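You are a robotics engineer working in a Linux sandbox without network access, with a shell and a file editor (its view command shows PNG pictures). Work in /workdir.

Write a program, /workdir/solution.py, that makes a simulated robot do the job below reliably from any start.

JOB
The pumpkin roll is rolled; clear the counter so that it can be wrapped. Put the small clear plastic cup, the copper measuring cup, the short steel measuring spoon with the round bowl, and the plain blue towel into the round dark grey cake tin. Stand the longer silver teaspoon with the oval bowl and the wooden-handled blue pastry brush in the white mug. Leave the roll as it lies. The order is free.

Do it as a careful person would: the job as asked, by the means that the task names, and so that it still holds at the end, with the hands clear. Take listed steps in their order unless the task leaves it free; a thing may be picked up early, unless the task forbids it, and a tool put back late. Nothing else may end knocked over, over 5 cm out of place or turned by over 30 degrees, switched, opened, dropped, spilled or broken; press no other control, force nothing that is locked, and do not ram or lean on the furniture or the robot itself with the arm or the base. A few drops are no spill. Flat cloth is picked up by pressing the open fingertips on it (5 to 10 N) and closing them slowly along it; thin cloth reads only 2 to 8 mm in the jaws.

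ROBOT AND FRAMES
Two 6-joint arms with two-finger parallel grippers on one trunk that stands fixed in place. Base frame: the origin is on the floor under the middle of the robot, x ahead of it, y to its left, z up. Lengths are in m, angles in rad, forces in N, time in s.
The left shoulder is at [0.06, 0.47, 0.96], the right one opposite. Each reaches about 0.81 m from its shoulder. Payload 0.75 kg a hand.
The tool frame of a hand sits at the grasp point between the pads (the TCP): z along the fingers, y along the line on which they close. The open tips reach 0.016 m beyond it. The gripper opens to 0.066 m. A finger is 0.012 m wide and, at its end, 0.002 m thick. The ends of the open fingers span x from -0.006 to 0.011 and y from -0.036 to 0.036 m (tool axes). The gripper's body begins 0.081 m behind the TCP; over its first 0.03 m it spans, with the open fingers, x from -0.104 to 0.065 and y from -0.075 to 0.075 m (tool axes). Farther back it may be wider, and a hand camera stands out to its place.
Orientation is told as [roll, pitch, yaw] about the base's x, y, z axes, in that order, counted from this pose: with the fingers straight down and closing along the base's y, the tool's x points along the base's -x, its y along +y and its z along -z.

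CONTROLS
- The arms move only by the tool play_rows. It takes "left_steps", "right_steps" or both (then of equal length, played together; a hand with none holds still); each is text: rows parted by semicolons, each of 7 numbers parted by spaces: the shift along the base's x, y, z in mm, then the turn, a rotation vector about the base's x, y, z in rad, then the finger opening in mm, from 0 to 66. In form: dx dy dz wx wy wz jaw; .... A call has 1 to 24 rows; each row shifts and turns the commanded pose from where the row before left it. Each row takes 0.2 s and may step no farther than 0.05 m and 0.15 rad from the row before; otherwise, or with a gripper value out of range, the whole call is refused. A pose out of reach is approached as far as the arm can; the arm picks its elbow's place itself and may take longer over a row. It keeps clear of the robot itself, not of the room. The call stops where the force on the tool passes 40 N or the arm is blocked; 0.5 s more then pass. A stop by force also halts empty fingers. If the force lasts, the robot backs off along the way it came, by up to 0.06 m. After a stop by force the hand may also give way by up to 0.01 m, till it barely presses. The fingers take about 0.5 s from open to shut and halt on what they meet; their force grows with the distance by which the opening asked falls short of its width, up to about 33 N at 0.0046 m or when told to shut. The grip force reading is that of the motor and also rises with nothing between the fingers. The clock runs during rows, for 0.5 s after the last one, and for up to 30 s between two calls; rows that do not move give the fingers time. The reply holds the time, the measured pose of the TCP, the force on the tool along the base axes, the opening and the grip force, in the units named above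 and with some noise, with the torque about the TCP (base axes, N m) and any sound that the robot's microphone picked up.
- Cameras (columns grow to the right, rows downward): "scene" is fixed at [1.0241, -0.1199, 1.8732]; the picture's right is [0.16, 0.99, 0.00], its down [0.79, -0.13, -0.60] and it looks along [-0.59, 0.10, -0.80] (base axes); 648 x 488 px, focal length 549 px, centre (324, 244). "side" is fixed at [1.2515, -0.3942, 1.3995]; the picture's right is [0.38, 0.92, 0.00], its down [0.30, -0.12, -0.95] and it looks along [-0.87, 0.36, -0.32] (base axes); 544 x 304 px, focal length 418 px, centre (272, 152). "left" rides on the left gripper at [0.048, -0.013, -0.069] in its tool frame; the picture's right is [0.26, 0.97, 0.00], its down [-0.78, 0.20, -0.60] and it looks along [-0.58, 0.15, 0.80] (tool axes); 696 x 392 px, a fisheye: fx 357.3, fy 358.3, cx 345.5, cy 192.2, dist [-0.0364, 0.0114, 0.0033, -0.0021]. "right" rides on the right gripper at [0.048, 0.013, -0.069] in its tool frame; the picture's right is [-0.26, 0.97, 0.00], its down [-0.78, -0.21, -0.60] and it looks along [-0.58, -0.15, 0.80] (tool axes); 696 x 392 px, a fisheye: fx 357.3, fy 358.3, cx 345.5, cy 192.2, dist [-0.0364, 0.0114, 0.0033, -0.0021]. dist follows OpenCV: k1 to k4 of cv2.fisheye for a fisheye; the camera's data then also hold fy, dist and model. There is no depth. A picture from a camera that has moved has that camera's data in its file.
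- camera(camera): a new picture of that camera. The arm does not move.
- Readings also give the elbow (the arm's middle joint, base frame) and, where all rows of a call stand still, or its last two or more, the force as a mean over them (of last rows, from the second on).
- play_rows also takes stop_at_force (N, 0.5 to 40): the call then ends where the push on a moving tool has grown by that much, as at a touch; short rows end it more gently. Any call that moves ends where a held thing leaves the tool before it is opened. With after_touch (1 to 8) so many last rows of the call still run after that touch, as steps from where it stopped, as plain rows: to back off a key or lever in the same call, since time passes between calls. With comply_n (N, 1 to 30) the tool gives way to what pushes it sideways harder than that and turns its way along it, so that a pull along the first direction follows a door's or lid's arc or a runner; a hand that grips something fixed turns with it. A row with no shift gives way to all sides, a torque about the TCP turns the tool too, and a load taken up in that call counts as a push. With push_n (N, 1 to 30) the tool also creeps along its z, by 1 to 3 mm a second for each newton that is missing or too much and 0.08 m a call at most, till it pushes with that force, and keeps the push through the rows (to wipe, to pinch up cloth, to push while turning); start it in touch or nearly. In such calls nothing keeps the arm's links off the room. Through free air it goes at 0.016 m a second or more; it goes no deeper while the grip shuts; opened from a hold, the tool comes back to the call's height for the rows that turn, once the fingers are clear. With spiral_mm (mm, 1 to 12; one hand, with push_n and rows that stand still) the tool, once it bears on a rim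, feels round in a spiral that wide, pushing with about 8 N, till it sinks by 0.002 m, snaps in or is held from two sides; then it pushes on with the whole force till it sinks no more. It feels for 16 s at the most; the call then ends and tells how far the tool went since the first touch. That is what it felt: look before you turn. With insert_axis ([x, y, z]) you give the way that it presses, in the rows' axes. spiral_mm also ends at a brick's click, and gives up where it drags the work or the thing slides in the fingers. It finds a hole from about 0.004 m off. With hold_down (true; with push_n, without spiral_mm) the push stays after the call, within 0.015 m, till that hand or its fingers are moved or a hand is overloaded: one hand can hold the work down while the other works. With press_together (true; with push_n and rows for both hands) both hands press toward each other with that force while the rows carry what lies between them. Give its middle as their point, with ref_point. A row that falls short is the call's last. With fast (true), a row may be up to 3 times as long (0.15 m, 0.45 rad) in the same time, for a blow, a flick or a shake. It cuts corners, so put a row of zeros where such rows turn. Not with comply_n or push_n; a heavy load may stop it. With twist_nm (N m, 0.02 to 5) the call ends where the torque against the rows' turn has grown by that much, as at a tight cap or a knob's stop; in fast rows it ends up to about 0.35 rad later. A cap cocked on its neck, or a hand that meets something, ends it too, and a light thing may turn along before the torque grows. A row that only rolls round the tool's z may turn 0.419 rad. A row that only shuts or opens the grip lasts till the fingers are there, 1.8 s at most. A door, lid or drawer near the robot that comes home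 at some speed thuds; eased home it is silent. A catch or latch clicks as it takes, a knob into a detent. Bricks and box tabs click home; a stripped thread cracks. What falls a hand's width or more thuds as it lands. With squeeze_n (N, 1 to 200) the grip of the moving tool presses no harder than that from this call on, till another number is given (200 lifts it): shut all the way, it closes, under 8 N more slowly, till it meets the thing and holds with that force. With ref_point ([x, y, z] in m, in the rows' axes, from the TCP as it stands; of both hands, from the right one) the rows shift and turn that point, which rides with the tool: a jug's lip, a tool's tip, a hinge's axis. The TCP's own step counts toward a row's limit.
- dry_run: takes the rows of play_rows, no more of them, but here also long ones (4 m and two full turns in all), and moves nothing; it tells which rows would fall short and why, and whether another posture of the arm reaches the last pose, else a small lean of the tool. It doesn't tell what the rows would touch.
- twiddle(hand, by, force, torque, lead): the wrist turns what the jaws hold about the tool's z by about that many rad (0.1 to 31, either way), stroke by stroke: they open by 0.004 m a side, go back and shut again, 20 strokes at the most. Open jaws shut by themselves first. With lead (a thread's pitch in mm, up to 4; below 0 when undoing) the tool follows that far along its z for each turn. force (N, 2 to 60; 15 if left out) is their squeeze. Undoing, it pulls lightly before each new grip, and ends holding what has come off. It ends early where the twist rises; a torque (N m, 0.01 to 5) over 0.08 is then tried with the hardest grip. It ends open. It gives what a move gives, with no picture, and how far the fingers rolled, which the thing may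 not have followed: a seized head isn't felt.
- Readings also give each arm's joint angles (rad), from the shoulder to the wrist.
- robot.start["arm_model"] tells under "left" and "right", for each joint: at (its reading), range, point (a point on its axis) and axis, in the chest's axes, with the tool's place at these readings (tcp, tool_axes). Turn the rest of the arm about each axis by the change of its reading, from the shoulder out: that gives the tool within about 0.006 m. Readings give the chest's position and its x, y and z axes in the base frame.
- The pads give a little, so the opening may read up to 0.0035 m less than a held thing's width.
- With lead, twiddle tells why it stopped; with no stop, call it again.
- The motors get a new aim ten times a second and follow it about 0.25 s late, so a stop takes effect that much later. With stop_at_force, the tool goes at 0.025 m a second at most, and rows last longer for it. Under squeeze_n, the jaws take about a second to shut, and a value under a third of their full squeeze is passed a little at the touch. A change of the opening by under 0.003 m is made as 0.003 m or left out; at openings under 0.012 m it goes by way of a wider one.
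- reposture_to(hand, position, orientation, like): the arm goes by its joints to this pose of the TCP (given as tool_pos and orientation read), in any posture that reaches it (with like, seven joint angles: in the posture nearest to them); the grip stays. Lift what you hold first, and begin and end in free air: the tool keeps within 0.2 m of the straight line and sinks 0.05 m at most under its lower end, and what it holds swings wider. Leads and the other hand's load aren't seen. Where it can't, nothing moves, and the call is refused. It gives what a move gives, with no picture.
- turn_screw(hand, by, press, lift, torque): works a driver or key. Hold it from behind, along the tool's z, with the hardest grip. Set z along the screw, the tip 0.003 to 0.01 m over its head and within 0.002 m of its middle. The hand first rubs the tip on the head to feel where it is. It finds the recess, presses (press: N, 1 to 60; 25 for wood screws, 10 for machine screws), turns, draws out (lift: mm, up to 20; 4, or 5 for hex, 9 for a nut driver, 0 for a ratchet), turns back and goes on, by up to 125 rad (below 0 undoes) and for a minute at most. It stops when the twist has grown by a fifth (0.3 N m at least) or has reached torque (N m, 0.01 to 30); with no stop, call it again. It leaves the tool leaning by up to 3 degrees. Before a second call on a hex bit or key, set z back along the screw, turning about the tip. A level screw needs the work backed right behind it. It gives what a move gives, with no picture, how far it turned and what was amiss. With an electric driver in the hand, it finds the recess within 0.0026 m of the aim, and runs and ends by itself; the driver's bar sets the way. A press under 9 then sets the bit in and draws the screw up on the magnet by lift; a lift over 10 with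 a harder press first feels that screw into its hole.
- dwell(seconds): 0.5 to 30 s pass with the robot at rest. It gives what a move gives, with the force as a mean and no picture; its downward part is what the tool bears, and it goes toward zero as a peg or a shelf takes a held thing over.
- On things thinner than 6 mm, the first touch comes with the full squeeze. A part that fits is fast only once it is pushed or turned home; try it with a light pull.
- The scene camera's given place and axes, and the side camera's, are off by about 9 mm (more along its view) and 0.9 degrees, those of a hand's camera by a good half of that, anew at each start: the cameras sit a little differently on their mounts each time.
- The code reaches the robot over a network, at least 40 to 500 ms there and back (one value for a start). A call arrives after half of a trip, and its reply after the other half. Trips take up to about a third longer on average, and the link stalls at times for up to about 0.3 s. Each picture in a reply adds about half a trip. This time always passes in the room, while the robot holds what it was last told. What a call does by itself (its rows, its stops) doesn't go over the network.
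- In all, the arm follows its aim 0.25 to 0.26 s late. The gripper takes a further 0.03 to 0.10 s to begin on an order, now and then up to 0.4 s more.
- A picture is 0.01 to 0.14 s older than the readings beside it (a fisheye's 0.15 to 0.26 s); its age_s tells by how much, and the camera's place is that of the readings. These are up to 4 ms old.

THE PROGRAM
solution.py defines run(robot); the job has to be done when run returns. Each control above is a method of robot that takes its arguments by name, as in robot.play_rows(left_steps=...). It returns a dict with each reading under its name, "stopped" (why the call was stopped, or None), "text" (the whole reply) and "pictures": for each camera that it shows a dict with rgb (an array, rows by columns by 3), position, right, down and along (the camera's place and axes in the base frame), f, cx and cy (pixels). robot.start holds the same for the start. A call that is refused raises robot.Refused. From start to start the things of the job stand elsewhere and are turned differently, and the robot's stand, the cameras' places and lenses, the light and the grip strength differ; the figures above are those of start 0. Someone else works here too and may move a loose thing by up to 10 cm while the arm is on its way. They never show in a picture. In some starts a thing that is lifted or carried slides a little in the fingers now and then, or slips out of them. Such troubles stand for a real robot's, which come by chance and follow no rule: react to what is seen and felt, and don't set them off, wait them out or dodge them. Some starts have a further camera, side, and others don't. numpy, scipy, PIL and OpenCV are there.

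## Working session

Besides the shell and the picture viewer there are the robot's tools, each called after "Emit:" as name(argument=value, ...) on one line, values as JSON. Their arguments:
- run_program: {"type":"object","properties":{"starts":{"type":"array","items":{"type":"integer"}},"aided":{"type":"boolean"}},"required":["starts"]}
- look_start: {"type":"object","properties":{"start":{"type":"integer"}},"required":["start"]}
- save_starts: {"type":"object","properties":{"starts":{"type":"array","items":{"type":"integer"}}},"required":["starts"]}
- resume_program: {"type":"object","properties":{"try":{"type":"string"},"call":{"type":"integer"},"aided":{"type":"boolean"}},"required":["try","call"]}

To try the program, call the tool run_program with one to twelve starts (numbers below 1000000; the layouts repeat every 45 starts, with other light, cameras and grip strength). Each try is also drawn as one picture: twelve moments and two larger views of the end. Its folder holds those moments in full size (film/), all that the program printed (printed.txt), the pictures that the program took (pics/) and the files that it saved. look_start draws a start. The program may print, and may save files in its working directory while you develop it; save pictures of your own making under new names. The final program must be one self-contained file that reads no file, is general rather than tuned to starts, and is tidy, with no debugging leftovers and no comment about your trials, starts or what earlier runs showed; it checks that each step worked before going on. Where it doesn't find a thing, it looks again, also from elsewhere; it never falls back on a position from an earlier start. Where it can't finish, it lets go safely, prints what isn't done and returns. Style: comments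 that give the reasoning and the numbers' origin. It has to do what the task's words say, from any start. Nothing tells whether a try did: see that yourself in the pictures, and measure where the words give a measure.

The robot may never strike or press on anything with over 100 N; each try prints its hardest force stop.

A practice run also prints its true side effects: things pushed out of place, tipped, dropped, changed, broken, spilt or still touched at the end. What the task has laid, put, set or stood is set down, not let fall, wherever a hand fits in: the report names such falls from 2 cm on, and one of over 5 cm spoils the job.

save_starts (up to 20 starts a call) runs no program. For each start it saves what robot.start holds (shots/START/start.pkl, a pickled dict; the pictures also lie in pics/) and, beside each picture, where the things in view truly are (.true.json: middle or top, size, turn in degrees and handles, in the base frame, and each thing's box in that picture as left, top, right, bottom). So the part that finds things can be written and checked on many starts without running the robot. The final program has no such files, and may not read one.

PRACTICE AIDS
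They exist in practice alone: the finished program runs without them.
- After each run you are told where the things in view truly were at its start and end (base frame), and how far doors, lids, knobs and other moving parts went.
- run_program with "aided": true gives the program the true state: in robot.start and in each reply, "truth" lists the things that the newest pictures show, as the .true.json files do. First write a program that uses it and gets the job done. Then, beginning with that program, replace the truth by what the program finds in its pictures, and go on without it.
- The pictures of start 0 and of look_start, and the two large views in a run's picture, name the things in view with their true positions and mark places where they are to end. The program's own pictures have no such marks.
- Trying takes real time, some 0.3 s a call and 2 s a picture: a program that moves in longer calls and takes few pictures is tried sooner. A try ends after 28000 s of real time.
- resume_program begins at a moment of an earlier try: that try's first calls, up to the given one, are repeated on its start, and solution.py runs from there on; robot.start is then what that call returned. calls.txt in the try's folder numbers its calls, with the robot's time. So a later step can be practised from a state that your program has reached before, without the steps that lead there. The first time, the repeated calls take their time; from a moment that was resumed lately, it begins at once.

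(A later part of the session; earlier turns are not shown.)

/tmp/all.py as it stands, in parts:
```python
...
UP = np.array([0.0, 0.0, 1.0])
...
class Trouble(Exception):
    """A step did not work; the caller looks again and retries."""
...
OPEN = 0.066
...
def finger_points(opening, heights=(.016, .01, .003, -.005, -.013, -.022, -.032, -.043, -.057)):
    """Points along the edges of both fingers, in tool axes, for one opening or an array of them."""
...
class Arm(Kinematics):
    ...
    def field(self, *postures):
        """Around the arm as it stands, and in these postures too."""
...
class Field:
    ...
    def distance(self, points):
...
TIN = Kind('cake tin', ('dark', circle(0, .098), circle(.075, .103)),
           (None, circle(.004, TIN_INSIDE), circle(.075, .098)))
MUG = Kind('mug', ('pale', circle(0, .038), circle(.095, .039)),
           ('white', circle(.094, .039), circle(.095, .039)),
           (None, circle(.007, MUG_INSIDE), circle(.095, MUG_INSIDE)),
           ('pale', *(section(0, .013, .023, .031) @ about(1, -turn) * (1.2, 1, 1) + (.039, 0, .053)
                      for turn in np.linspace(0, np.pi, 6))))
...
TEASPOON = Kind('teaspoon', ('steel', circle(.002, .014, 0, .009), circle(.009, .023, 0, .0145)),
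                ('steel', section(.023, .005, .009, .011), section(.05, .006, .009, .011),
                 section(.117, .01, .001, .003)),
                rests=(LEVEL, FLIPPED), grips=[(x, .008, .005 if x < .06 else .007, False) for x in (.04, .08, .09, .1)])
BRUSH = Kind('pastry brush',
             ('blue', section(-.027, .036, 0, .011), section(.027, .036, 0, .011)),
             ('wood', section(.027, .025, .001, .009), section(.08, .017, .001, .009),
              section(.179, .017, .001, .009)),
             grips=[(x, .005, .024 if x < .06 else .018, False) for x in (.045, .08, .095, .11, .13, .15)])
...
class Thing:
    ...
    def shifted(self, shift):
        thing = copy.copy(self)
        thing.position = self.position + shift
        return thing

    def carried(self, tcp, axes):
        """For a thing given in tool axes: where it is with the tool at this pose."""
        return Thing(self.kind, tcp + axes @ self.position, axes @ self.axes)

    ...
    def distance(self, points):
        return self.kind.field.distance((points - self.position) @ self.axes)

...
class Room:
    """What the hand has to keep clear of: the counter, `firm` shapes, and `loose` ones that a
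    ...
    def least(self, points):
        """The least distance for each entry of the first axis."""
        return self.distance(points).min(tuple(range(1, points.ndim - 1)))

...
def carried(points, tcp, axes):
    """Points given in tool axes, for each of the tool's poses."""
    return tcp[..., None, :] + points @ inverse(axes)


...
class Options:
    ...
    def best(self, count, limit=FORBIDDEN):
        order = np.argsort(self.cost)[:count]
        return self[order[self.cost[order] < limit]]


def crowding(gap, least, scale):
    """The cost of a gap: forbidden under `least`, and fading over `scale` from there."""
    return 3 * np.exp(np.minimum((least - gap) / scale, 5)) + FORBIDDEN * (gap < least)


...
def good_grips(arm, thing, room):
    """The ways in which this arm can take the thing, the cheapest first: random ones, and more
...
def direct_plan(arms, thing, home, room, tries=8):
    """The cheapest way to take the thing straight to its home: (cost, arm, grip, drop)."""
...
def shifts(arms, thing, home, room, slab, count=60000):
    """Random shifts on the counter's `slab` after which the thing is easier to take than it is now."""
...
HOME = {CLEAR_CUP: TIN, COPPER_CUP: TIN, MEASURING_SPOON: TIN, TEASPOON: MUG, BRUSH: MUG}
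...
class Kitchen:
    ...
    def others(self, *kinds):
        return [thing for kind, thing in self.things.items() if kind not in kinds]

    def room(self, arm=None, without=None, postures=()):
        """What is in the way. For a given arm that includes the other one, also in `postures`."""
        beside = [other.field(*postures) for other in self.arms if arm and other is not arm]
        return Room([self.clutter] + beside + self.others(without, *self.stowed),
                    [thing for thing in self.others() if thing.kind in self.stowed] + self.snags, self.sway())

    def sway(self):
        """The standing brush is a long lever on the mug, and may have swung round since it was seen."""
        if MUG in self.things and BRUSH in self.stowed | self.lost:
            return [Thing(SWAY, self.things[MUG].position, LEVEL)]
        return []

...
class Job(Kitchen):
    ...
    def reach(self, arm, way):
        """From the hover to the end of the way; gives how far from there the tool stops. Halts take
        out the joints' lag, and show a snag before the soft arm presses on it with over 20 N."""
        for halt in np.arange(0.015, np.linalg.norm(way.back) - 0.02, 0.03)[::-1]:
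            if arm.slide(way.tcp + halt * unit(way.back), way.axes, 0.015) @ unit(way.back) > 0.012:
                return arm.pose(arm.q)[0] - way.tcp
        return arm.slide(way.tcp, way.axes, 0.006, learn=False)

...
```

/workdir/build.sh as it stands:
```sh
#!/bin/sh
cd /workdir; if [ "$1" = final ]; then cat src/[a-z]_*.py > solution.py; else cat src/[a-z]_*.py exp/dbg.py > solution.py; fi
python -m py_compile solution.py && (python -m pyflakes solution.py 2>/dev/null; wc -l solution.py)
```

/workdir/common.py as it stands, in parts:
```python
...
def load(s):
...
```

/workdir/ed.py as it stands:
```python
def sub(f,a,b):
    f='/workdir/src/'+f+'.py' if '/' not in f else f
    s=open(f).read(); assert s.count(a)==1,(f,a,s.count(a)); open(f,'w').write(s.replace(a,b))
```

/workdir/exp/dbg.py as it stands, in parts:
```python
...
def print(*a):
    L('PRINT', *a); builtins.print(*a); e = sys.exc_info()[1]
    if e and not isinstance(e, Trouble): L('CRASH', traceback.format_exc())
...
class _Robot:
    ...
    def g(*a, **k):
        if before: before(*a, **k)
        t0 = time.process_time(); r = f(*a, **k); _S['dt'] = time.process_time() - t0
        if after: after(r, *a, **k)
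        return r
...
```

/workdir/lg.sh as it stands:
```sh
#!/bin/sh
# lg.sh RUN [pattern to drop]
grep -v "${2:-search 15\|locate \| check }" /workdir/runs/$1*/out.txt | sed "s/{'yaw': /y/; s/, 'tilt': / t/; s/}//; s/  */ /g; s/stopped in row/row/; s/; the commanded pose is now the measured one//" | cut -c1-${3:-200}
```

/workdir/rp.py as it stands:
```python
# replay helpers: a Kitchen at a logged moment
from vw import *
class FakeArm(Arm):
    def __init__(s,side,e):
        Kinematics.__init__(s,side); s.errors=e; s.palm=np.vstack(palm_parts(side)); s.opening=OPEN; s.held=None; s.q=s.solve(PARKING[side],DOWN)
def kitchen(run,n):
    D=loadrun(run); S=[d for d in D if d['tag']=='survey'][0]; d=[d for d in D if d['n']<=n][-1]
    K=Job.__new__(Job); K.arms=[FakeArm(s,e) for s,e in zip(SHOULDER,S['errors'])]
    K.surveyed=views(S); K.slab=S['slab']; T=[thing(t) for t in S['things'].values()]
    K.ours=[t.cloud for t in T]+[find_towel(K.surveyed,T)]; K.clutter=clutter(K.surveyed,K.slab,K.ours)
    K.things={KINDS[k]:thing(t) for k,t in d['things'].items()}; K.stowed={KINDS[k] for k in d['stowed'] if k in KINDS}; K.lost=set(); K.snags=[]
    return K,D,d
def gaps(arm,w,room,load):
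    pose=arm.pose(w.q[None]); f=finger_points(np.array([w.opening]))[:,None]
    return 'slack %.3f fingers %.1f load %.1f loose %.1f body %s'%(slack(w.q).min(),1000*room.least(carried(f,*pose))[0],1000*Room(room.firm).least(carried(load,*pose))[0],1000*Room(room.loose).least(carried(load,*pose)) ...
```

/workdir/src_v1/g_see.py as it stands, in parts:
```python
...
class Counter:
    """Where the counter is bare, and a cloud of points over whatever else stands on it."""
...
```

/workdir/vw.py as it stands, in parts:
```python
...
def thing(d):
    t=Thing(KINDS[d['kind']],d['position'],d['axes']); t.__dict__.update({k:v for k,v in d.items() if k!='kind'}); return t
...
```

View /tmp/m.png

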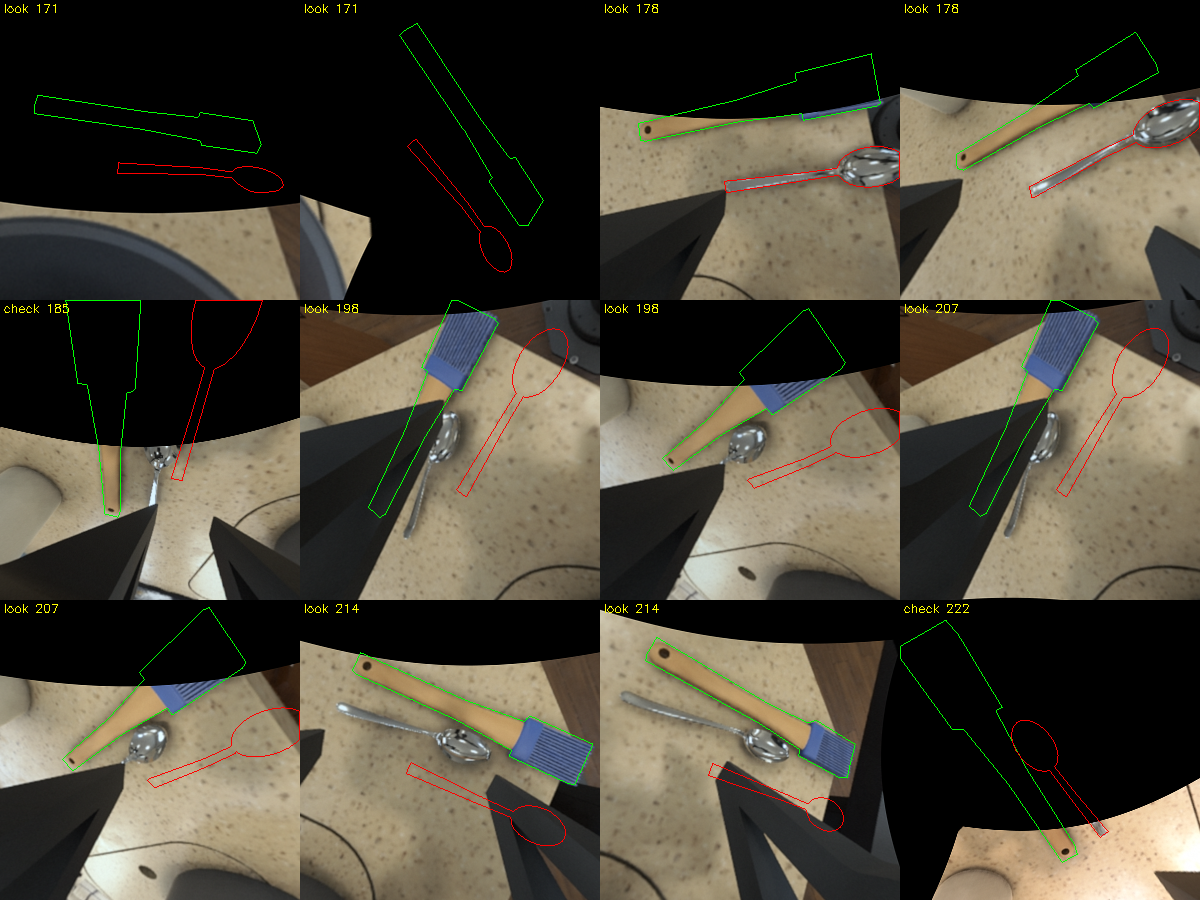

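```bash
cd /workdir && cp -r src src_v9 && python - <<'EOF'
from ed import sub
sub('i_plan', '''        fingers = finger_points(options.opening)[:, None, ::7 if few else 1]
        cost = crowding(room.least(carried(fingers, *pose)), 0.003, 0.004)
        if load is not None:
            points = carried(load[:40 if few else None], *pose)
            cost += crowding(Room(room.firm).least(points), 0.004, 0.003)
            cost += 8 * np.exp(-Room(room.loose).least(points) / 0.004)
        return cost
''', '''        points = carried(finger_points(options.opening)[:, None, ::7 if few else 1], *pose)
        cost = crowding(firm.least(points), 0.003, 0.004) + 30 * np.exp(-loose.least(points) / 0.002)
        if load is not None:
            points = carried(load[:40 if few else None], *pose)
            cost += crowding(firm.least(points), 0.004, 0.003) + 8 * np.exp(-loose.least(points) / 0.004)
        return cost
''')
sub('i_plan', '''    options = options.best(60 * count)

''', '''    options, firm, loose = options.best(60 * count), Room(room.firm), Room(room.loose)

''')
sub('i_plan', '''    tipped = 0.4 * (skew - np.clip(skew, -0.5, 0.5)) * (1 - is_round)
''', '''    tipped = 0.4 * (skew - np.clip(skew, -0.5, 0.5)) * (1 - is_round)
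    # They open 10 mm beyond each side of the thing, or down to 4 mm if a handle has a close neighbour.
    narrowed = np.maximum(turn, 0) * (1 - is_round)
''')
sub('i_plan', "opening = np.minimum(width + 0.02, OPEN)", "opening = np.minimum(width + 0.02 - 0.012 * narrowed, OPEN)")
sub('i_plan', "cost += 30 * np.abs(tipped) + 8 * (width < 0.006)", "cost += 30 * np.abs(tipped) + 8 * (width < 0.006) + 4 * narrowed")
sub('h_route', '''`firm` shapes, and `loose` ones that a
    thing in the hand may nudge aside. It enters''', '''`firm` shapes, and `loose` ones that the
    fingers or their load may nudge aside. It enters''')
sub('j_watch', '''    def room(self, arm=None, without=None, postures=()):
        """What is in the way. For a given arm that includes the other one, also in `postures`."""
        beside = [other.field(*postures) for other in self.arms if arm and other is not arm]
        return Room([self.clutter] + beside + self.others(without, *self.stowed),
                    [thing for thing in self.others() if thing.kind in self.stowed] + self.snags, self.sway())
''', '''    def room(self, arm=None, without=(), postures=()):
        """What is in the way. For a given arm that includes the other one, also in `postures`."""
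        beside = [other.field(*postures) for other in self.arms if arm and other is not arm]
        return Room([self.clutter] + beside + self.others(*HOME), self.others(TIN, MUG, *without) + self.snags,
                    self.sway())
''')
sub('k_job', "self.room(without=kind)", "self.room(without=[kind])")
sub('k_job', '''            # What is still to be put away may be nudged aside.
            loose = set(HOME) - self.stowed
            beside = Room([self.clutter] + self.others(*loose), self.others(kind, BRUSH, *set(self.things) - loose))
            wanted = shifts(self.arms, thing, home, room, self.slab)
''', '''            wanted, beside = shifts(self.arms, thing, home, room, self.slab), self.room(without=[kind, BRUSH])
''')
sub('i_plan', "good_grips(arm, brush, Room(room.firm + room.loose + [thing]))", "good_grips(arm, brush, Room(room.firm, room.loose + [thing]))")
EOF
grep -n "without" src/* t_*.py rp.py | head -20
cat > t_b116.py <<'EOF'
from rp import *
K,D,d=kitchen('039_start116',int(sys.argv[1]))
if len(sys.argv)>2:
    K.things[TEASPOON]=K.things[TEASPOON].shifted(np.array([0,float(sys.argv[2]),0]))
ts,b=K.things[TEASPOON],K.things[BRUSH]
print('gap',ts.distance(b.cloud).min(), ts.middle, ts.yaw)
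for kind in TEASPOON,BRUSH:
    th=K.things[kind]; room=K.room(without=[kind])
    for arm in K.arms:
        t0=time.time(); g=good_grips(arm,th,room)
        print(kind.name,arm.side,len(g),[('%.1f x%.3f o%.0f t%.0f'%(o.cost,(o.point-th.position)@th.axes[:,0],o.opening*1000,np.degrees(np.arccos(-o.axes[2,2])))) for o in (g[i] for i in range(min(4,len(g))))],'%.1fs'%(time.time()-t0))
    print(' direct',direct_plan(K.arms,th,K.things[MUG],room)[0])
EOF
python t_b116.py 237; python t_b116.py 237 -0.004;  python t_b116.py 237 -0.008; ./lg.sh 039_start117 'search \|locate ' 190 | grep -B9 -A8 'missed the pastry'
```

```text
src/j_watch.py:43:    def room(self, arm=None, without=(), postures=()):
src/j_watch.py:46:        return Room([self.clutter] + beside + self.others(*HOME), self.others(TIN, MUG, *without) + self.snags,
src/k_job.py:213:        thing, room = self.things[kind], self.room(without=[kind])
src/k_job.py:231:            wanted, beside = shifts(self.arms, thing, home, room, self.slab), self.room(without=[kind, BRUSH])
t_b66.py:3:th=K.things[BRUSH]; home=K.things[MUG]; room=K.room(without=BRUSH)
t_mem.py:38:    th=J.things[kind]; room=J.room(without=kind)
t_rake.py:5:    t0=time.time(); W=shifts(K.arms,th,K.things[TIN],K.room(without=kind),K.slab); t1=time.time()
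t_rake.py:10:    print(arm.side,'grip x %.3f tilt %d cost %.1f'%((g.point-b.position)@b.axes[:,0],np.degrees(np.arccos(-g.axes[2,2])),g.cost),'brush x',B.axes[:,0],'stroke',w.stroke,'bend %.2f'%(w.q[0,2]-CRANK),'then %.1f'%direct_plan(K.arms,th.shifted(w.stroke-.008*unit(w.stroke)),K.things[TIN],K.room(without=kind))[0])
t_rp1.py:2:K,D,d=kitchen('018_start19',301); th=K.things[BRUSH]; mug=K.things[MUG]; room=K.room(without=BRUSH); print(mug.middle,mug.yaw)
gap 0.001619191374629736 [ 0.431 -0.008  0.914] 0.11946083924359369
teaspoon left 126 ['6.1 x0.100 o27 t45', '6.2 x0.100 o27 t44', '6.2 x0.100 o27 t45', '6.2 x0.100 o27 t44'] 0.4s
teaspoon right 203 ['3.9 x0.100 o27 t42', '4.0 x0.100 o25 t41', '4.2 x0.100 o25 t42', '4.2 x0.100 o27 t43'] 0.4s
 direct inf
pastry brush left 164 ['11.0 x0.095 o38 t49', '11.1 x0.095 o38 t49', '11.2 x0.095 o38 t49', '11.3 x0.095 o38 t49'] 0.3s
pastry brush right 336 ['3.9 x0.150 o38 t32', '4.4 x0.150 o35 t30', '4.6 x0.150 o38 t30', '4.6 x0.150 o38 t30'] 0.5s
 direct 11.556083507708045
gap 0.0013100906508043408 [ 0.431 -0.012  0.914] 0.11946083924359369
teaspoon left 114 ['8.9 x0.100 o27 t41', '8.9 x0.100 o27 t41', '9.1 x0.100 o27 t42', '9.1 x0.100 o27 t42'] 0.3s
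teaspoon right 207 ['8.8 x0.100 o22 t36', '9.1 x0.100 o22 t43', '9.3 x0.100 o24 t42', '9.5 x0.090 o24 t34'] 0.4s
 direct inf
pastry brush left 188 ['14.4 x0.095 o34 t49', '14.5 x0.045 o44 t45', '15.4 x0.095 o31 t47', '16.8 x0.130 o38 t58'] 0.4s
pastry brush right 337 ['6.9 x0.150 o31 t32', '7.4 x0.150 o32 t37', '8.0 x0.150 o26 t33', '8.9 x0.150 o38 t30'] 0.4s
 direct 15.62681287570595
gap 0.0010000000474974513 [ 0.431 -0.016  0.914] 0.11946083924359369
teaspoon left 100 ['15.2 x0.100 o27 t39', '16.2 x0.100 o27 t41', '17.0 x0.100 o27 t42', '17.0 x0.100 o27 t43'] 0.3s
teaspoon right 223 ['12.9 x0.100 o23 t35', '13.3 x0.100 o22 t36', '14.5 x0.090 o18 t38', '14.8 x0.100 o18 t33'] 0.5s
 direct inf
pastry brush left 183 ['17.2 x0.045 o36 t42', '20.1 x0.045 o44 t27', '20.4 x0.080 o38 t36', '20.6 x0.045 o44 t45'] 0.3s
pastry brush right 334 ['13.1 x0.150 o31 t34', '14.1 x0.150 o35 t49', '14.3 x0.150 o31 t37', '15.4 x0.150 o38 t35'] 0.4s
 direct 22.691943013616285
[179 364s] reach miss [-1.2 -0.4 -0.1] turn [ 0.2 -0. 0.1] F [ 3.3 -0.6 5. ]
[179 364s] let go at opening 7.0
[185 371s] standing teaspoon [590.9 -12.6 939.4] sc 0.24 seen 0.85 [592.4 -22.1 980.9] TRUE@185 [592. -18. 984.] y114.0 t75 1s
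[185 371s] === stow pastry brush
[193 388s] check 3 cake :0.30/0.45/4 mug:0.41/0.42/2 pastr:0.50/2.09/1
[193 388s] direct 5.6 ('left', 'tilt 11 roll 0 cost 0.4 open 38', 'x 0.080', 'drop', 'tilt 92 roll -2 cost 5.2 open 41') 3s
[198 396s] check 2 cake :0.30/0.45/4 mug:0.41/0.42/2 pastr:0.52/0.61/3
[200 401s] reach miss [-0.5 -0.4 0.4] turn [-0.1 0.2 -0.2] F [ 1.9 -2.7 7.9]
[201 402s] shut opening 0.0 grip 20.3
[203 405s] PRINT the fingers missed the pastry brush
[203 405s] let go at opening 38.1
[204 406s] === stow pastry brush
[211 416s] check 3 cake :0.30/0.45/4 mug:0.41/0.42/2 pastr:0.52/1.49/0
[211 416s] direct 8.8 ('left', 'tilt 15 roll 0 cost 0.4 open 38', 'x 0.080', 'drop', 'tilt 90 roll -5 cost 8.4 open 41') 1s
[216 426s] check 2 cake :0.31/0.45/4 mug:0.41/0.42/2 pastr:0.50/0.59/4
[218 430s] reach miss [-0.6 -0.7 0.2] turn [ 0. -0. -0.2] F [ 1.7 -2.2 9.4]
[219 431s] shut opening 17.0 grip 26.3
[222 436s] lifted opening 17.0
```

```bash
cd /workdir && python - <<'EOF'
from ed import sub
sub('k_job', '''        try:
            miss = self.reach(arm, way)
''', '''        # Fingers that have shut on nothing may have passed over a flat handle: they go a little deeper.
        way.tcp -= 0.002 * min(self.missed[kind], 2) * (grip.width < 0.03) * UP
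        try:
            miss = self.reach(arm, way)
''')
sub('k_job', '''                raise Trouble('the fingers missed the %s' % kind.name)
''', '''                self.missed[kind] += 1
                raise Trouble('the fingers missed the %s' % kind.name)
''')
sub('j_watch', '''        self.towel = None           # points on it
''', '''        self.missed = Counter()     # and how often they have failed to shut on it
        self.towel = None           # points on it
''')
EOF
./build.sh; python t_b116.py 245; grep -n "row\|camera" runs/039_start116/calls.txt | sed -n '1,3p'; sed -n '226,230p' runs/039_start116/calls.txt | cut -c1-150
```

```text
2392 solution.py
gap 0.005346584599465132 [ 0.431 -0.005  0.914] -0.051197502532968724
teaspoon left 166 ['16.5 x0.080 o17 t38', '17.1 x0.080 o17 t37', '17.2 x0.080 o17 t37', '17.3 x0.080 o17 t34'] 0.4s
teaspoon right 175 ['20.7 x0.040 o14 t27', '21.6 x0.080 o25 t38', '21.9 x0.080 o24 t41', '22.0 x0.080 o21 t30'] 0.3s
 direct inf
pastry brush left 168 ['12.0 x0.095 o30 t45', '12.9 x0.095 o27 t44', '13.2 x0.095 o29 t43', '13.3 x0.095 o29 t43'] 0.5s
pastry brush right 339 ['8.9 x0.110 o28 t27', '9.6 x0.110 o29 t23', '9.6 x0.110 o30 t28', '9.9 x0.110 o29 t29'] 0.6s
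 direct 14.26742819762481
2:2 3.9 s play_rows
4:4 7.7 s play_rows
6:6 9.5 s camera
226 484.4 s play_rows
227 486.6 s play_rows
228 487.8 s play_rows
229 491.9 s play_rows
230 493.4 s dwell
```

Emit:
run_program(starts=[116,122,123,124,125,126,127], aided=true)

```text
start 116: the program ran to its end; ended at 796 s after 377 calls; force stops 0; side effects: none; picture: runs/040_start116/film.png
truly, at the start (base frame, m): small clear cup middle [0.595, 0.067, 0.936], turned 132.0 degrees; cake tin middle [0.505, 0.25, 0.947], turned 90.0 degrees; copper measuring cup middle [0.618, 0.029, 0.925], turned 78.0 degrees; steel measuring spoon middle [0.5, 0.084, 0.917], turned 90.0 degrees; plain tea towel middle [0.519, 0.46, 0.912], its own corners [[0.621, 0.379, 0.91], [0.622, 0.385, 0.912], [0.614, 0.383, 0.914], [0.612, 0.381, 0.916]], 26% lying open; teaspoon middle [0.4, 0.03, 0.917], turned -180.0 degrees; mug middle [0.546, -0.16, 0.957], turned -75.0 degrees; pastry brush middle [0.441, -0.032, 0.916], turned 179.0 degrees; pumpkin roll middle [0.53, 0.631, 0.945]; right sink cover middle [0.62, 0.553, 0.903], turned 90.0 degrees; steel handled bowl middle [0.478, 0.8, 0.984], turned -110.0 degrees; dial middle [0.56, -0.36, 0.958], turned to 0.0 degrees (shut 0.0, open 355.0)
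truly, at the end (base frame, m): small clear cup middle [0.545, 0.202, 0.935], turned 79.0 degrees; cake tin middle [0.505, 0.25, 0.947], turned 90.0 degrees; copper measuring cup middle [0.475, 0.207, 0.929], turned -5.0 degrees; steel measuring spoon middle [0.496, 0.288, 0.917], turned -133.0 degrees; plain tea towel middle [0.503, 0.255, 0.939], its own corners [[0.46, 0.292, 0.915], [0.464, 0.287, 0.916], [0.452, 0.265, 0.915], [0.434, 0.227, 0.915]], 12% lying open; teaspoon middle [0.56, -0.126, 0.983], turned -139.0 degrees; mug middle [0.546, -0.16, 0.957], turned -75.0 degrees; pastry brush middle [0.559, -0.118, 1.014], turned -131.0 degrees; dial middle [0.56, -0.36, 0.958], turned to 0.0 degrees (shut 0.0, open 355.0); kitchen timer middle [0.56, -0.36, 0.927], turned 100.0 degrees; pumpkin roll middle [0.53, 0.631, 0.945]; right sink cover middle [0.62, 0.553, 0.903], turned 90.0 degrees; kitchen scale middle [0.64, -0.51, 0.919], turned 90.0 degrees; left sink cover middle [0.62, 0.257, 0.903], turned 90.0 degrees
truly, parts that move: dial turns from 0 (shut) to 355 (open) degrees: 0 at the start, 0 to 0 on the way, 0 at the end; kitchen scale tare button slides from 0 (shut) to 2 (open) mm: -0 at the start, -0 to -0 on the way, -0 at the end; stand mixer speed dial turns from 0 (shut) to 120 (open) degrees: 0 at the start, 0 to 0 on the way, 0 at the end; tap lever turns from 0 (shut) to 55 (open) degrees: 0 at the start, 0 to 0 on the way, 0 at the end
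the left arm stopped: stopped in row 5 (left hand): the held thing left the tool; the commanded pose is now the measured one
The counter is cleared.

start 122: the program ran to its end; ended at 505 s after 272 calls; force stops 0; side effects: none; picture: runs/040_start122/film.png
truly, at the start (base frame, m): small clear cup middle [0.595, 0.167, 0.936], turned 132.0 degrees; cake tin middle [0.505, 0.35, 0.947], turned 90.0 degrees; copper measuring cup middle [0.618, 0.129, 0.925], turned 78.0 degrees; steel measuring spoon middle [0.5, 0.184, 0.917], turned 90.0 degrees; plain tea towel middle [0.519, 0.56, 0.912], its own corners [[0.621, 0.479, 0.91], [0.622, 0.485, 0.912], [0.614, 0.483, 0.914], [0.612, 0.481, 0.916]], 26% lying open; teaspoon middle [0.4, 0.13, 0.917], turned -180.0 degrees; mug middle [0.554, -0.038, 0.957], turned -87.0 degrees; pastry brush middle [0.43, 0.06, 0.916], turned 180.0 degrees; stand mixer speed dial middle [0.625, -0.617, 1.198], turned to 0.0 degrees (shut 0.0, open 120.0); dial middle [0.56, -0.26, 0.958], turned to 0.0 degrees (shut 0.0, open 355.0); kitchen timer middle [0.56, -0.26, 0.927], turned 100.0 degrees; kitchen scale middle [0.64, -0.41, 0.919], turned 90.0 degrees
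truly, at the end (base frame, m): small clear cup middle [0.576, 0.336, 0.934], turned -163.0 degrees; cake tin middle [0.505, 0.35, 0.947], turned 90.0 degrees; copper measuring cup middle [0.492, 0.396, 0.929], turned -138.0 degrees; steel measuring spoon middle [0.471, 0.318, 0.917], turned -35.0 degrees; plain tea towel middle [0.496, 0.347, 0.941], its own corners [[0.477, 0.303, 0.922], [0.482, 0.301, 0.921], [0.534, 0.31, 0.915], [0.537, 0.281, 0.917]], 13% lying open; teaspoon middle [0.576, -0.033, 0.984], turned 145.0 degrees; mug middle [0.554, -0.038, 0.957], turned -88.0 degrees; pastry brush middle [0.583, -0.026, 1.008], turned 167.0 degrees; dial middle [0.56, -0.26, 0.958], turned to 0.0 degrees (shut 0.0, open 355.0); kitchen timer middle [0.56, -0.26, 0.927], turned 100.0 degrees; stand mixer speed dial middle [0.625, -0.617, 1.198], turned to 0.0 degrees (shut 0.0, open 120.0); left sink cover middle [0.62, 0.357, 0.903], turned 90.0 degrees; kitchen scale middle [0.64, -0.41, 0.919], turned 90.0 degrees; pumpkin roll middle [0.53, 0.731, 0.945]
truly, parts that move: stand mixer speed dial turns from 0 (shut) to 120 (open) degrees: 0 at the start, 0 to 0 on the way, 0 at the end; dial turns from 0 (shut) to 355 (open) degrees: 0 at the start, 0 to 0 on the way, 0 at the end; kitchen scale tare button slides from 0 (shut) to 2 (open) mm: -0 at the start, -0 to -0 on the way, -0 at the end
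The counter is cleared.

start 123: the program ran to its end; ended at 610 s after 311 calls; force stops 0; side effects: none; picture: runs/040_start123/film.png
truly, at the start (base frame, m): small clear cup middle [0.545, 0.067, 0.936], turned 132.0 degrees; cake tin middle [0.455, 0.25, 0.947], turned 90.0 degrees; copper measuring cup middle [0.568, 0.029, 0.925], turned 78.0 degrees; steel measuring spoon middle [0.45, 0.084, 0.917], turned 90.0 degrees; plain tea towel middle [0.469, 0.46, 0.912], its own corners [[0.571, 0.379, 0.91], [0.572, 0.385, 0.912], [0.564, 0.383, 0.914], [0.562, 0.381, 0.916]], 26% lying open; teaspoon middle [0.35, 0.03, 0.917], turned -180.0 degrees; mug middle [0.566, -0.218, 0.957], turned 91.0 degrees; pastry brush middle [0.38, -0.04, 0.916], turned 180.0 degrees; dial middle [0.51, -0.36, 0.958], turned to 0.0 degrees (shut 0.0, open 355.0); pumpkin roll middle [0.48, 0.631, 0.945]; kitchen timer middle [0.51, -0.36, 0.927], turned 100.0 degrees; stand mixer speed dial middle [0.575, -0.717, 1.198], turned to 0.0 degrees (shut 0.0, open 120.0); kitchen scale middle [0.59, -0.51, 0.919], turned 90.0 degrees; right sink cover middle [0.57, 0.553, 0.903], turned 90.0 degrees; steel handled bowl middle [0.428, 0.8, 0.984], turned -110.0 degrees; left sink cover middle [0.57, 0.257, 0.903], turned 90.0 degrees
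truly, at the end (base frame, m): small clear cup middle [0.523, 0.213, 0.94], turned 155.0 degrees; cake tin middle [0.455, 0.25, 0.947], turned 90.0 degrees; copper measuring cup middle [0.428, 0.21, 0.929], turned 4.0 degrees; steel measuring spoon middle [0.466, 0.278, 0.917], turned -119.0 degrees; plain tea towel middle [0.462, 0.251, 0.939], its own corners [[0.49, 0.321, 0.933], [0.485, 0.318, 0.932], [0.46, 0.32, 0.926], [0.442, 0.327, 0.915]], 13% lying open; teaspoon middle [0.594, -0.229, 0.985], turned -166.0 degrees; mug middle [0.566, -0.218, 0.957], turned 91.0 degrees; pastry brush middle [0.596, -0.244, 1.007], turned 166.0 degrees; dial middle [0.51, -0.36, 0.958], turned to 0.0 degrees (shut 0.0, open 355.0); kitchen timer middle [0.51, -0.36, 0.927], turned 100.0 degrees; pumpkin roll middle [0.48, 0.631, 0.945]; kitchen scale middle [0.59, -0.51, 0.919], turned 90.0 degrees; right sink cover middle [0.57, 0.553, 0.903], turned 90.0 degrees; left sink cover middle [0.57, 0.257, 0.903], turned 90.0 degrees
truly, parts that move: dial turns from 0 (shut) to 355 (open) degrees: 0 at the start, 0 to 0 on the way, 0 at the end; stand mixer speed dial turns from 0 (shut) to 120 (open) degrees: 0 at the start, 0 to 0 on the way, 0 at the end; kitchen scale tare button slides from 0 (shut) to 2 (open) mm: -0 at the start, -0 to -0 on the way, -0 at the end; tap lever turns from 0 (shut) to 55 (open) degrees: 0 at the start, 0 to 0 on the way, 0 at the end; oven dial turns from 0 (shut) to 240 (open) degrees: -0 at the start, -0 to -0 on the way, -0 at the end
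The counter is cleared.

start 124: the program ran to its end; ended at 828 s after 417 calls; force stops 0; side effects: none; picture: runs/040_start124/film.png
truly, at the start (base frame, m): small clear cup middle [0.645, 0.117, 0.936], turned 132.0 degrees; cake tin middle [0.555, 0.3, 0.947], turned 90.0 degrees; copper measuring cup middle [0.668, 0.079, 0.925], turned 78.0 degrees; steel measuring spoon middle [0.55, 0.134, 0.917], turned 90.0 degrees; plain tea towel middle [0.569, 0.51, 0.912], its own corners [[0.671, 0.429, 0.91], [0.672, 0.435, 0.912], [0.664, 0.433, 0.914], [0.662, 0.431, 0.916]], 26% lying open; teaspoon middle [0.45, 0.08, 0.917], turned -180.0 degrees; mug middle [0.657, -0.111, 0.957], turned 177.0 degrees; pastry brush middle [0.477, 0.031, 0.916], turned -179.0 degrees; dial middle [0.61, -0.31, 0.958], turned to 0.0 degrees (shut 0.0, open 355.0); kitchen timer middle [0.61, -0.31, 0.927], turned 100.0 degrees; stand mixer speed dial middle [0.675, -0.667, 1.198], turned to 0.0 degrees (shut 0.0, open 120.0)
truly, at the end (base frame, m): small clear cup middle [0.624, 0.279, 0.938], turned 172.0 degrees; cake tin middle [0.555, 0.3, 0.947], turned 90.0 degrees; copper measuring cup middle [0.536, 0.338, 0.929], turned -161.0 degrees; steel measuring spoon middle [0.522, 0.285, 0.921], turned 129.0 degrees; plain tea towel middle [0.561, 0.287, 0.941], its own corners [[0.55, 0.271, 0.916], [0.544, 0.275, 0.915], [0.534, 0.28, 0.916], [0.516, 0.289, 0.917]], 10% lying open; teaspoon middle [0.658, -0.133, 0.984], turned 57.0 degrees; mug middle [0.657, -0.111, 0.957], turned 177.0 degrees; pastry brush middle [0.645, -0.121, 1.007], turned 17.0 degrees; dial middle [0.61, -0.31, 0.958], turned to 0.0 degrees (shut 0.0, open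 355.0); kitchen timer middle [0.61, -0.31, 0.927], turned 100.0 degrees; pumpkin roll middle [0.58, 0.681, 0.945]
truly, parts that move: dial turns from 0 (shut) to 355 (open) degrees: 0 at the start, 0 to 0 on the way, 0 at the end; stand mixer speed dial turns from 0 (shut) to 120 (open) degrees: 0 at the start, 0 to 0 on the way, 0 at the end; kitchen scale tare button slides from 0 (shut) to 2 (open) mm: -0 at the start, -0 to -0 on the way, -0 at the end
the left arm stopped: stopped in row 1 (left hand): the held thing left the tool; the commanded pose is now the measured one
the teaspoon is hard to get at, and has to wait
no longer in its place: teaspoon
The counter is cleared.

start 125: the program ran to its end; ended at 583 s after 302 calls; force stops 0; side effects: none; picture: runs/040_start125/film.png
truly, at the start (base frame, m): small clear cup middle [0.595, 0.067, 0.936], turned 132.0 degrees; cake tin middle [0.505, 0.25, 0.947], turned 90.0 degrees; copper measuring cup middle [0.618, 0.029, 0.925], turned 78.0 degrees; steel measuring spoon middle [0.5, 0.084, 0.917], turned 90.0 degrees; plain tea towel middle [0.519, 0.46, 0.912], its own corners [[0.621, 0.379, 0.91], [0.622, 0.385, 0.912], [0.614, 0.383, 0.914], [0.612, 0.381, 0.916]], 26% lying open; teaspoon middle [0.397, 0.071, 0.917], turned 6.0 degrees; mug middle [0.604, -0.148, 0.957], turned -74.0 degrees; pastry brush middle [0.43, -0.04, 0.916], turned 180.0 degrees; dial middle [0.56, -0.36, 0.958], turned to 0.0 degrees (shut 0.0, open 355.0); kitchen timer middle [0.56, -0.36, 0.927], turned 100.0 degrees; stand mixer speed dial middle [0.625, -0.717, 1.198], turned to 0.0 degrees (shut 0.0, open 120.0); kitchen scale middle [0.64, -0.51, 0.919], turned 90.0 degrees
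truly, at the end (base frame, m): small clear cup middle [0.573, 0.23, 0.938], turned 175.0 degrees; cake tin middle [0.505, 0.25, 0.947], turned 90.0 degrees; copper measuring cup middle [0.476, 0.204, 0.929], turned -4.0 degrees; steel measuring spoon middle [0.505, 0.283, 0.917], turned -124.0 degrees; plain tea towel middle [0.506, 0.24, 0.937], its own corners [[0.478, 0.296, 0.915], [0.475, 0.282, 0.915], [0.458, 0.272, 0.915], [0.428, 0.244, 0.915]], 11% lying open; teaspoon middle [0.627, -0.13, 0.985], turned 152.0 degrees; mug middle [0.604, -0.148, 0.957], turned -74.0 degrees; pastry brush middle [0.585, -0.163, 1.018], turned 58.0 degrees; dial middle [0.56, -0.36, 0.958], turned to 0.0 degrees (shut 0.0, open 355.0); kitchen timer middle [0.56, -0.36, 0.927], turned 100.0 degrees; pumpkin roll middle [0.53, 0.631, 0.945]; right sink cover middle [0.62, 0.553, 0.903], turned 90.0 degrees; kitchen scale middle [0.64, -0.51, 0.919], turned 90.0 degrees; left sink cover middle [0.62, 0.257, 0.903], turned 90.0 degrees
truly, parts that move: dial turns from 0 (shut) to 355 (open) degrees: 0 at the start, 0 to 0 on the way, 0 at the end; stand mixer speed dial turns from 0 (shut) to 120 (open) degrees: 0 at the start, 0 to 0 on the way, 0 at the end; kitchen scale tare button slides from 0 (shut) to 2 (open) mm: -0 at the start, -0 to -0 on the way, -0 at the end; stand mixer head turns from 0 (shut) to 50 (open) degrees: -0 at the start, -0 to -0 on the way, -0 at the end; tap lever turns from 0 (shut) to 55 (open) degrees: 0 at the start, 0 to 0 on the way, 0 at the end
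The counter is cleared.

start 126: the program ran to its end; ended at 707 s after 333 calls; force stops 0; side effects: none; picture: runs/040_start126/film.png
truly, at the start (base frame, m): small clear cup middle [0.645, 0.117, 0.936], turned 132.0 degrees; cake tin middle [0.555, 0.3, 0.947], turned 90.0 degrees; copper measuring cup middle [0.668, 0.079, 0.925], turned 78.0 degrees; steel measuring spoon middle [0.55, 0.134, 0.917], turned 90.0 degrees; plain tea towel middle [0.569, 0.51, 0.912], its own corners [[0.671, 0.429, 0.91], [0.672, 0.435, 0.912], [0.664, 0.433, 0.914], [0.662, 0.431, 0.916]], 26% lying open; teaspoon middle [0.442, 0.12, 0.917], turned 142.0 degrees; mug middle [0.666, -0.085, 0.957], turned -97.0 degrees; pastry brush middle [0.48, 0.01, 0.916], turned 180.0 degrees; dial middle [0.61, -0.31, 0.958], turned to 0.0 degrees (shut 0.0, open 355.0); kitchen timer middle [0.61, -0.31, 0.927], turned 100.0 degrees; stand mixer speed dial middle [0.675, -0.667, 1.198], turned to 0.0 degrees (shut 0.0, open 120.0)
truly, at the end (base frame, m): small clear cup middle [0.539, 0.245, 0.931], turned 61.0 degrees; cake tin middle [0.555, 0.3, 0.947], turned 90.0 degrees; copper measuring cup middle [0.565, 0.35, 0.929], turned -173.0 degrees; steel measuring spoon middle [0.529, 0.325, 0.917], turned 94.0 degrees; plain tea towel middle [0.562, 0.282, 0.943], its own corners [[0.572, 0.207, 0.915], [0.584, 0.209, 0.914], [0.588, 0.21, 0.919], [0.588, 0.21, 0.922]], 12% lying open; teaspoon middle [0.648, -0.084, 0.983], turned 48.0 degrees; mug middle [0.666, -0.085, 0.957], turned -97.0 degrees; pastry brush middle [0.637, -0.076, 1.007], turned 19.0 degrees; dial middle [0.61, -0.31, 0.958], turned to 0.0 degrees (shut 0.0, open 355.0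); kitchen timer middle [0.61, -0.31, 0.927], turned 100.0 degrees; pumpkin roll middle [0.58, 0.681, 0.945]
truly, parts that move: dial turns from 0 (shut) to 355 (open) degrees: 0 at the start, 0 to 0 on the way, 0 at the end; stand mixer speed dial turns from 0 (shut) to 120 (open) degrees: 0 at the start, 0 to 0 on the way, 0 at the end; kitchen scale tare button slides from 0 (shut) to 2 (open) mm: -0 at the start, -0 to -0 on the way, -0 at the end; tap lever turns from 0 (shut) to 55 (open) degrees: 0 at the start, 0 to 0 on the way, 0 at the end
The counter is cleared.

start 127: the program ran to its end; ended at 968 s after 442 calls; force stops 0; side effects: none; picture: runs/040_start127/film.png
truly, at the start (base frame, m): small clear cup middle [0.595, 0.067, 0.936], turned 132.0 degrees; cake tin middle [0.505, 0.25, 0.947], turned 90.0 degrees; copper measuring cup middle [0.618, 0.029, 0.925], turned 78.0 degrees; steel measuring spoon middle [0.5, 0.084, 0.917], turned 90.0 degrees; plain tea towel middle [0.519, 0.46, 0.912], its own corners [[0.621, 0.379, 0.91], [0.622, 0.385, 0.912], [0.614, 0.383, 0.914], [0.612, 0.381, 0.916]], 26% lying open; teaspoon middle [0.397, 0.071, 0.917], turned -142.0 degrees; mug middle [0.619, -0.214, 0.957], turned -167.0 degrees; pastry brush middle [0.43, -0.04, 0.916], turned 180.0 degrees; dial middle [0.56, -0.36, 0.958], turned to 0.0 degrees (shut 0.0, open 355.0); kitchen timer middle [0.56, -0.36, 0.927], turned 100.0 degrees; stand mixer speed dial middle [0.625, -0.717, 1.198], turned to 0.0 degrees (shut 0.0, open 120.0); kitchen scale middle [0.64, -0.51, 0.919], turned 90.0 degrees
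truly, at the end (base frame, m): small clear cup middle [0.577, 0.221, 0.939], turned -177.0 degrees; cake tin middle [0.505, 0.25, 0.947], turned 90.0 degrees; copper measuring cup middle [0.477, 0.206, 0.929], turned 0.0 degrees; steel measuring spoon middle [0.508, 0.283, 0.917], turned -126.0 degrees; plain tea towel middle [0.507, 0.251, 0.935], its own corners [[0.586, 0.248, 0.916], [0.579, 0.249, 0.915], [0.576, 0.248, 0.919], [0.569, 0.25, 0.914]], 13% lying open; teaspoon middle [0.664, -0.215, 0.984], turned 171.0 degrees; mug middle [0.619, -0.214, 0.957], turned -167.0 degrees; pastry brush middle [0.663, -0.226, 1.008], turned 149.0 degrees; dial middle [0.56, -0.36, 0.958], turned to 0.0 degrees (shut 0.0, open 355.0); kitchen timer middle [0.56, -0.36, 0.927], turned 100.0 degrees; pumpkin roll middle [0.53, 0.631, 0.945]; right sink cover middle [0.62, 0.553, 0.903], turned 90.0 degrees; kitchen scale middle [0.64, -0.51, 0.919], turned 90.0 degrees; left sink cover middle [0.62, 0.257, 0.903], turned 90.0 degrees
truly, parts that move: dial turns from 0 (shut) to 355 (open) degrees: 0 at the start, 0 to 0 on the way, 0 at the end; stand mixer speed dial turns from 0 (shut) to 120 (open) degrees: 0 at the start, 0 to 0 on the way, 0 at the end; kitchen scale tare button slides from 0 (shut) to 2 (open) mm: -0 at the start, -0 to -0 on the way, -0 at the end; tap lever turns from 0 (shut) to 55 (open) degrees: 0 at the start, 0 to 0 on the way, 0 at the end
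the teaspoon is not seen in the mug
the teaspoon was not found
the teaspoon was not found
the teaspoon was not found
the teaspoon was not found
Not put away: teaspoon
```

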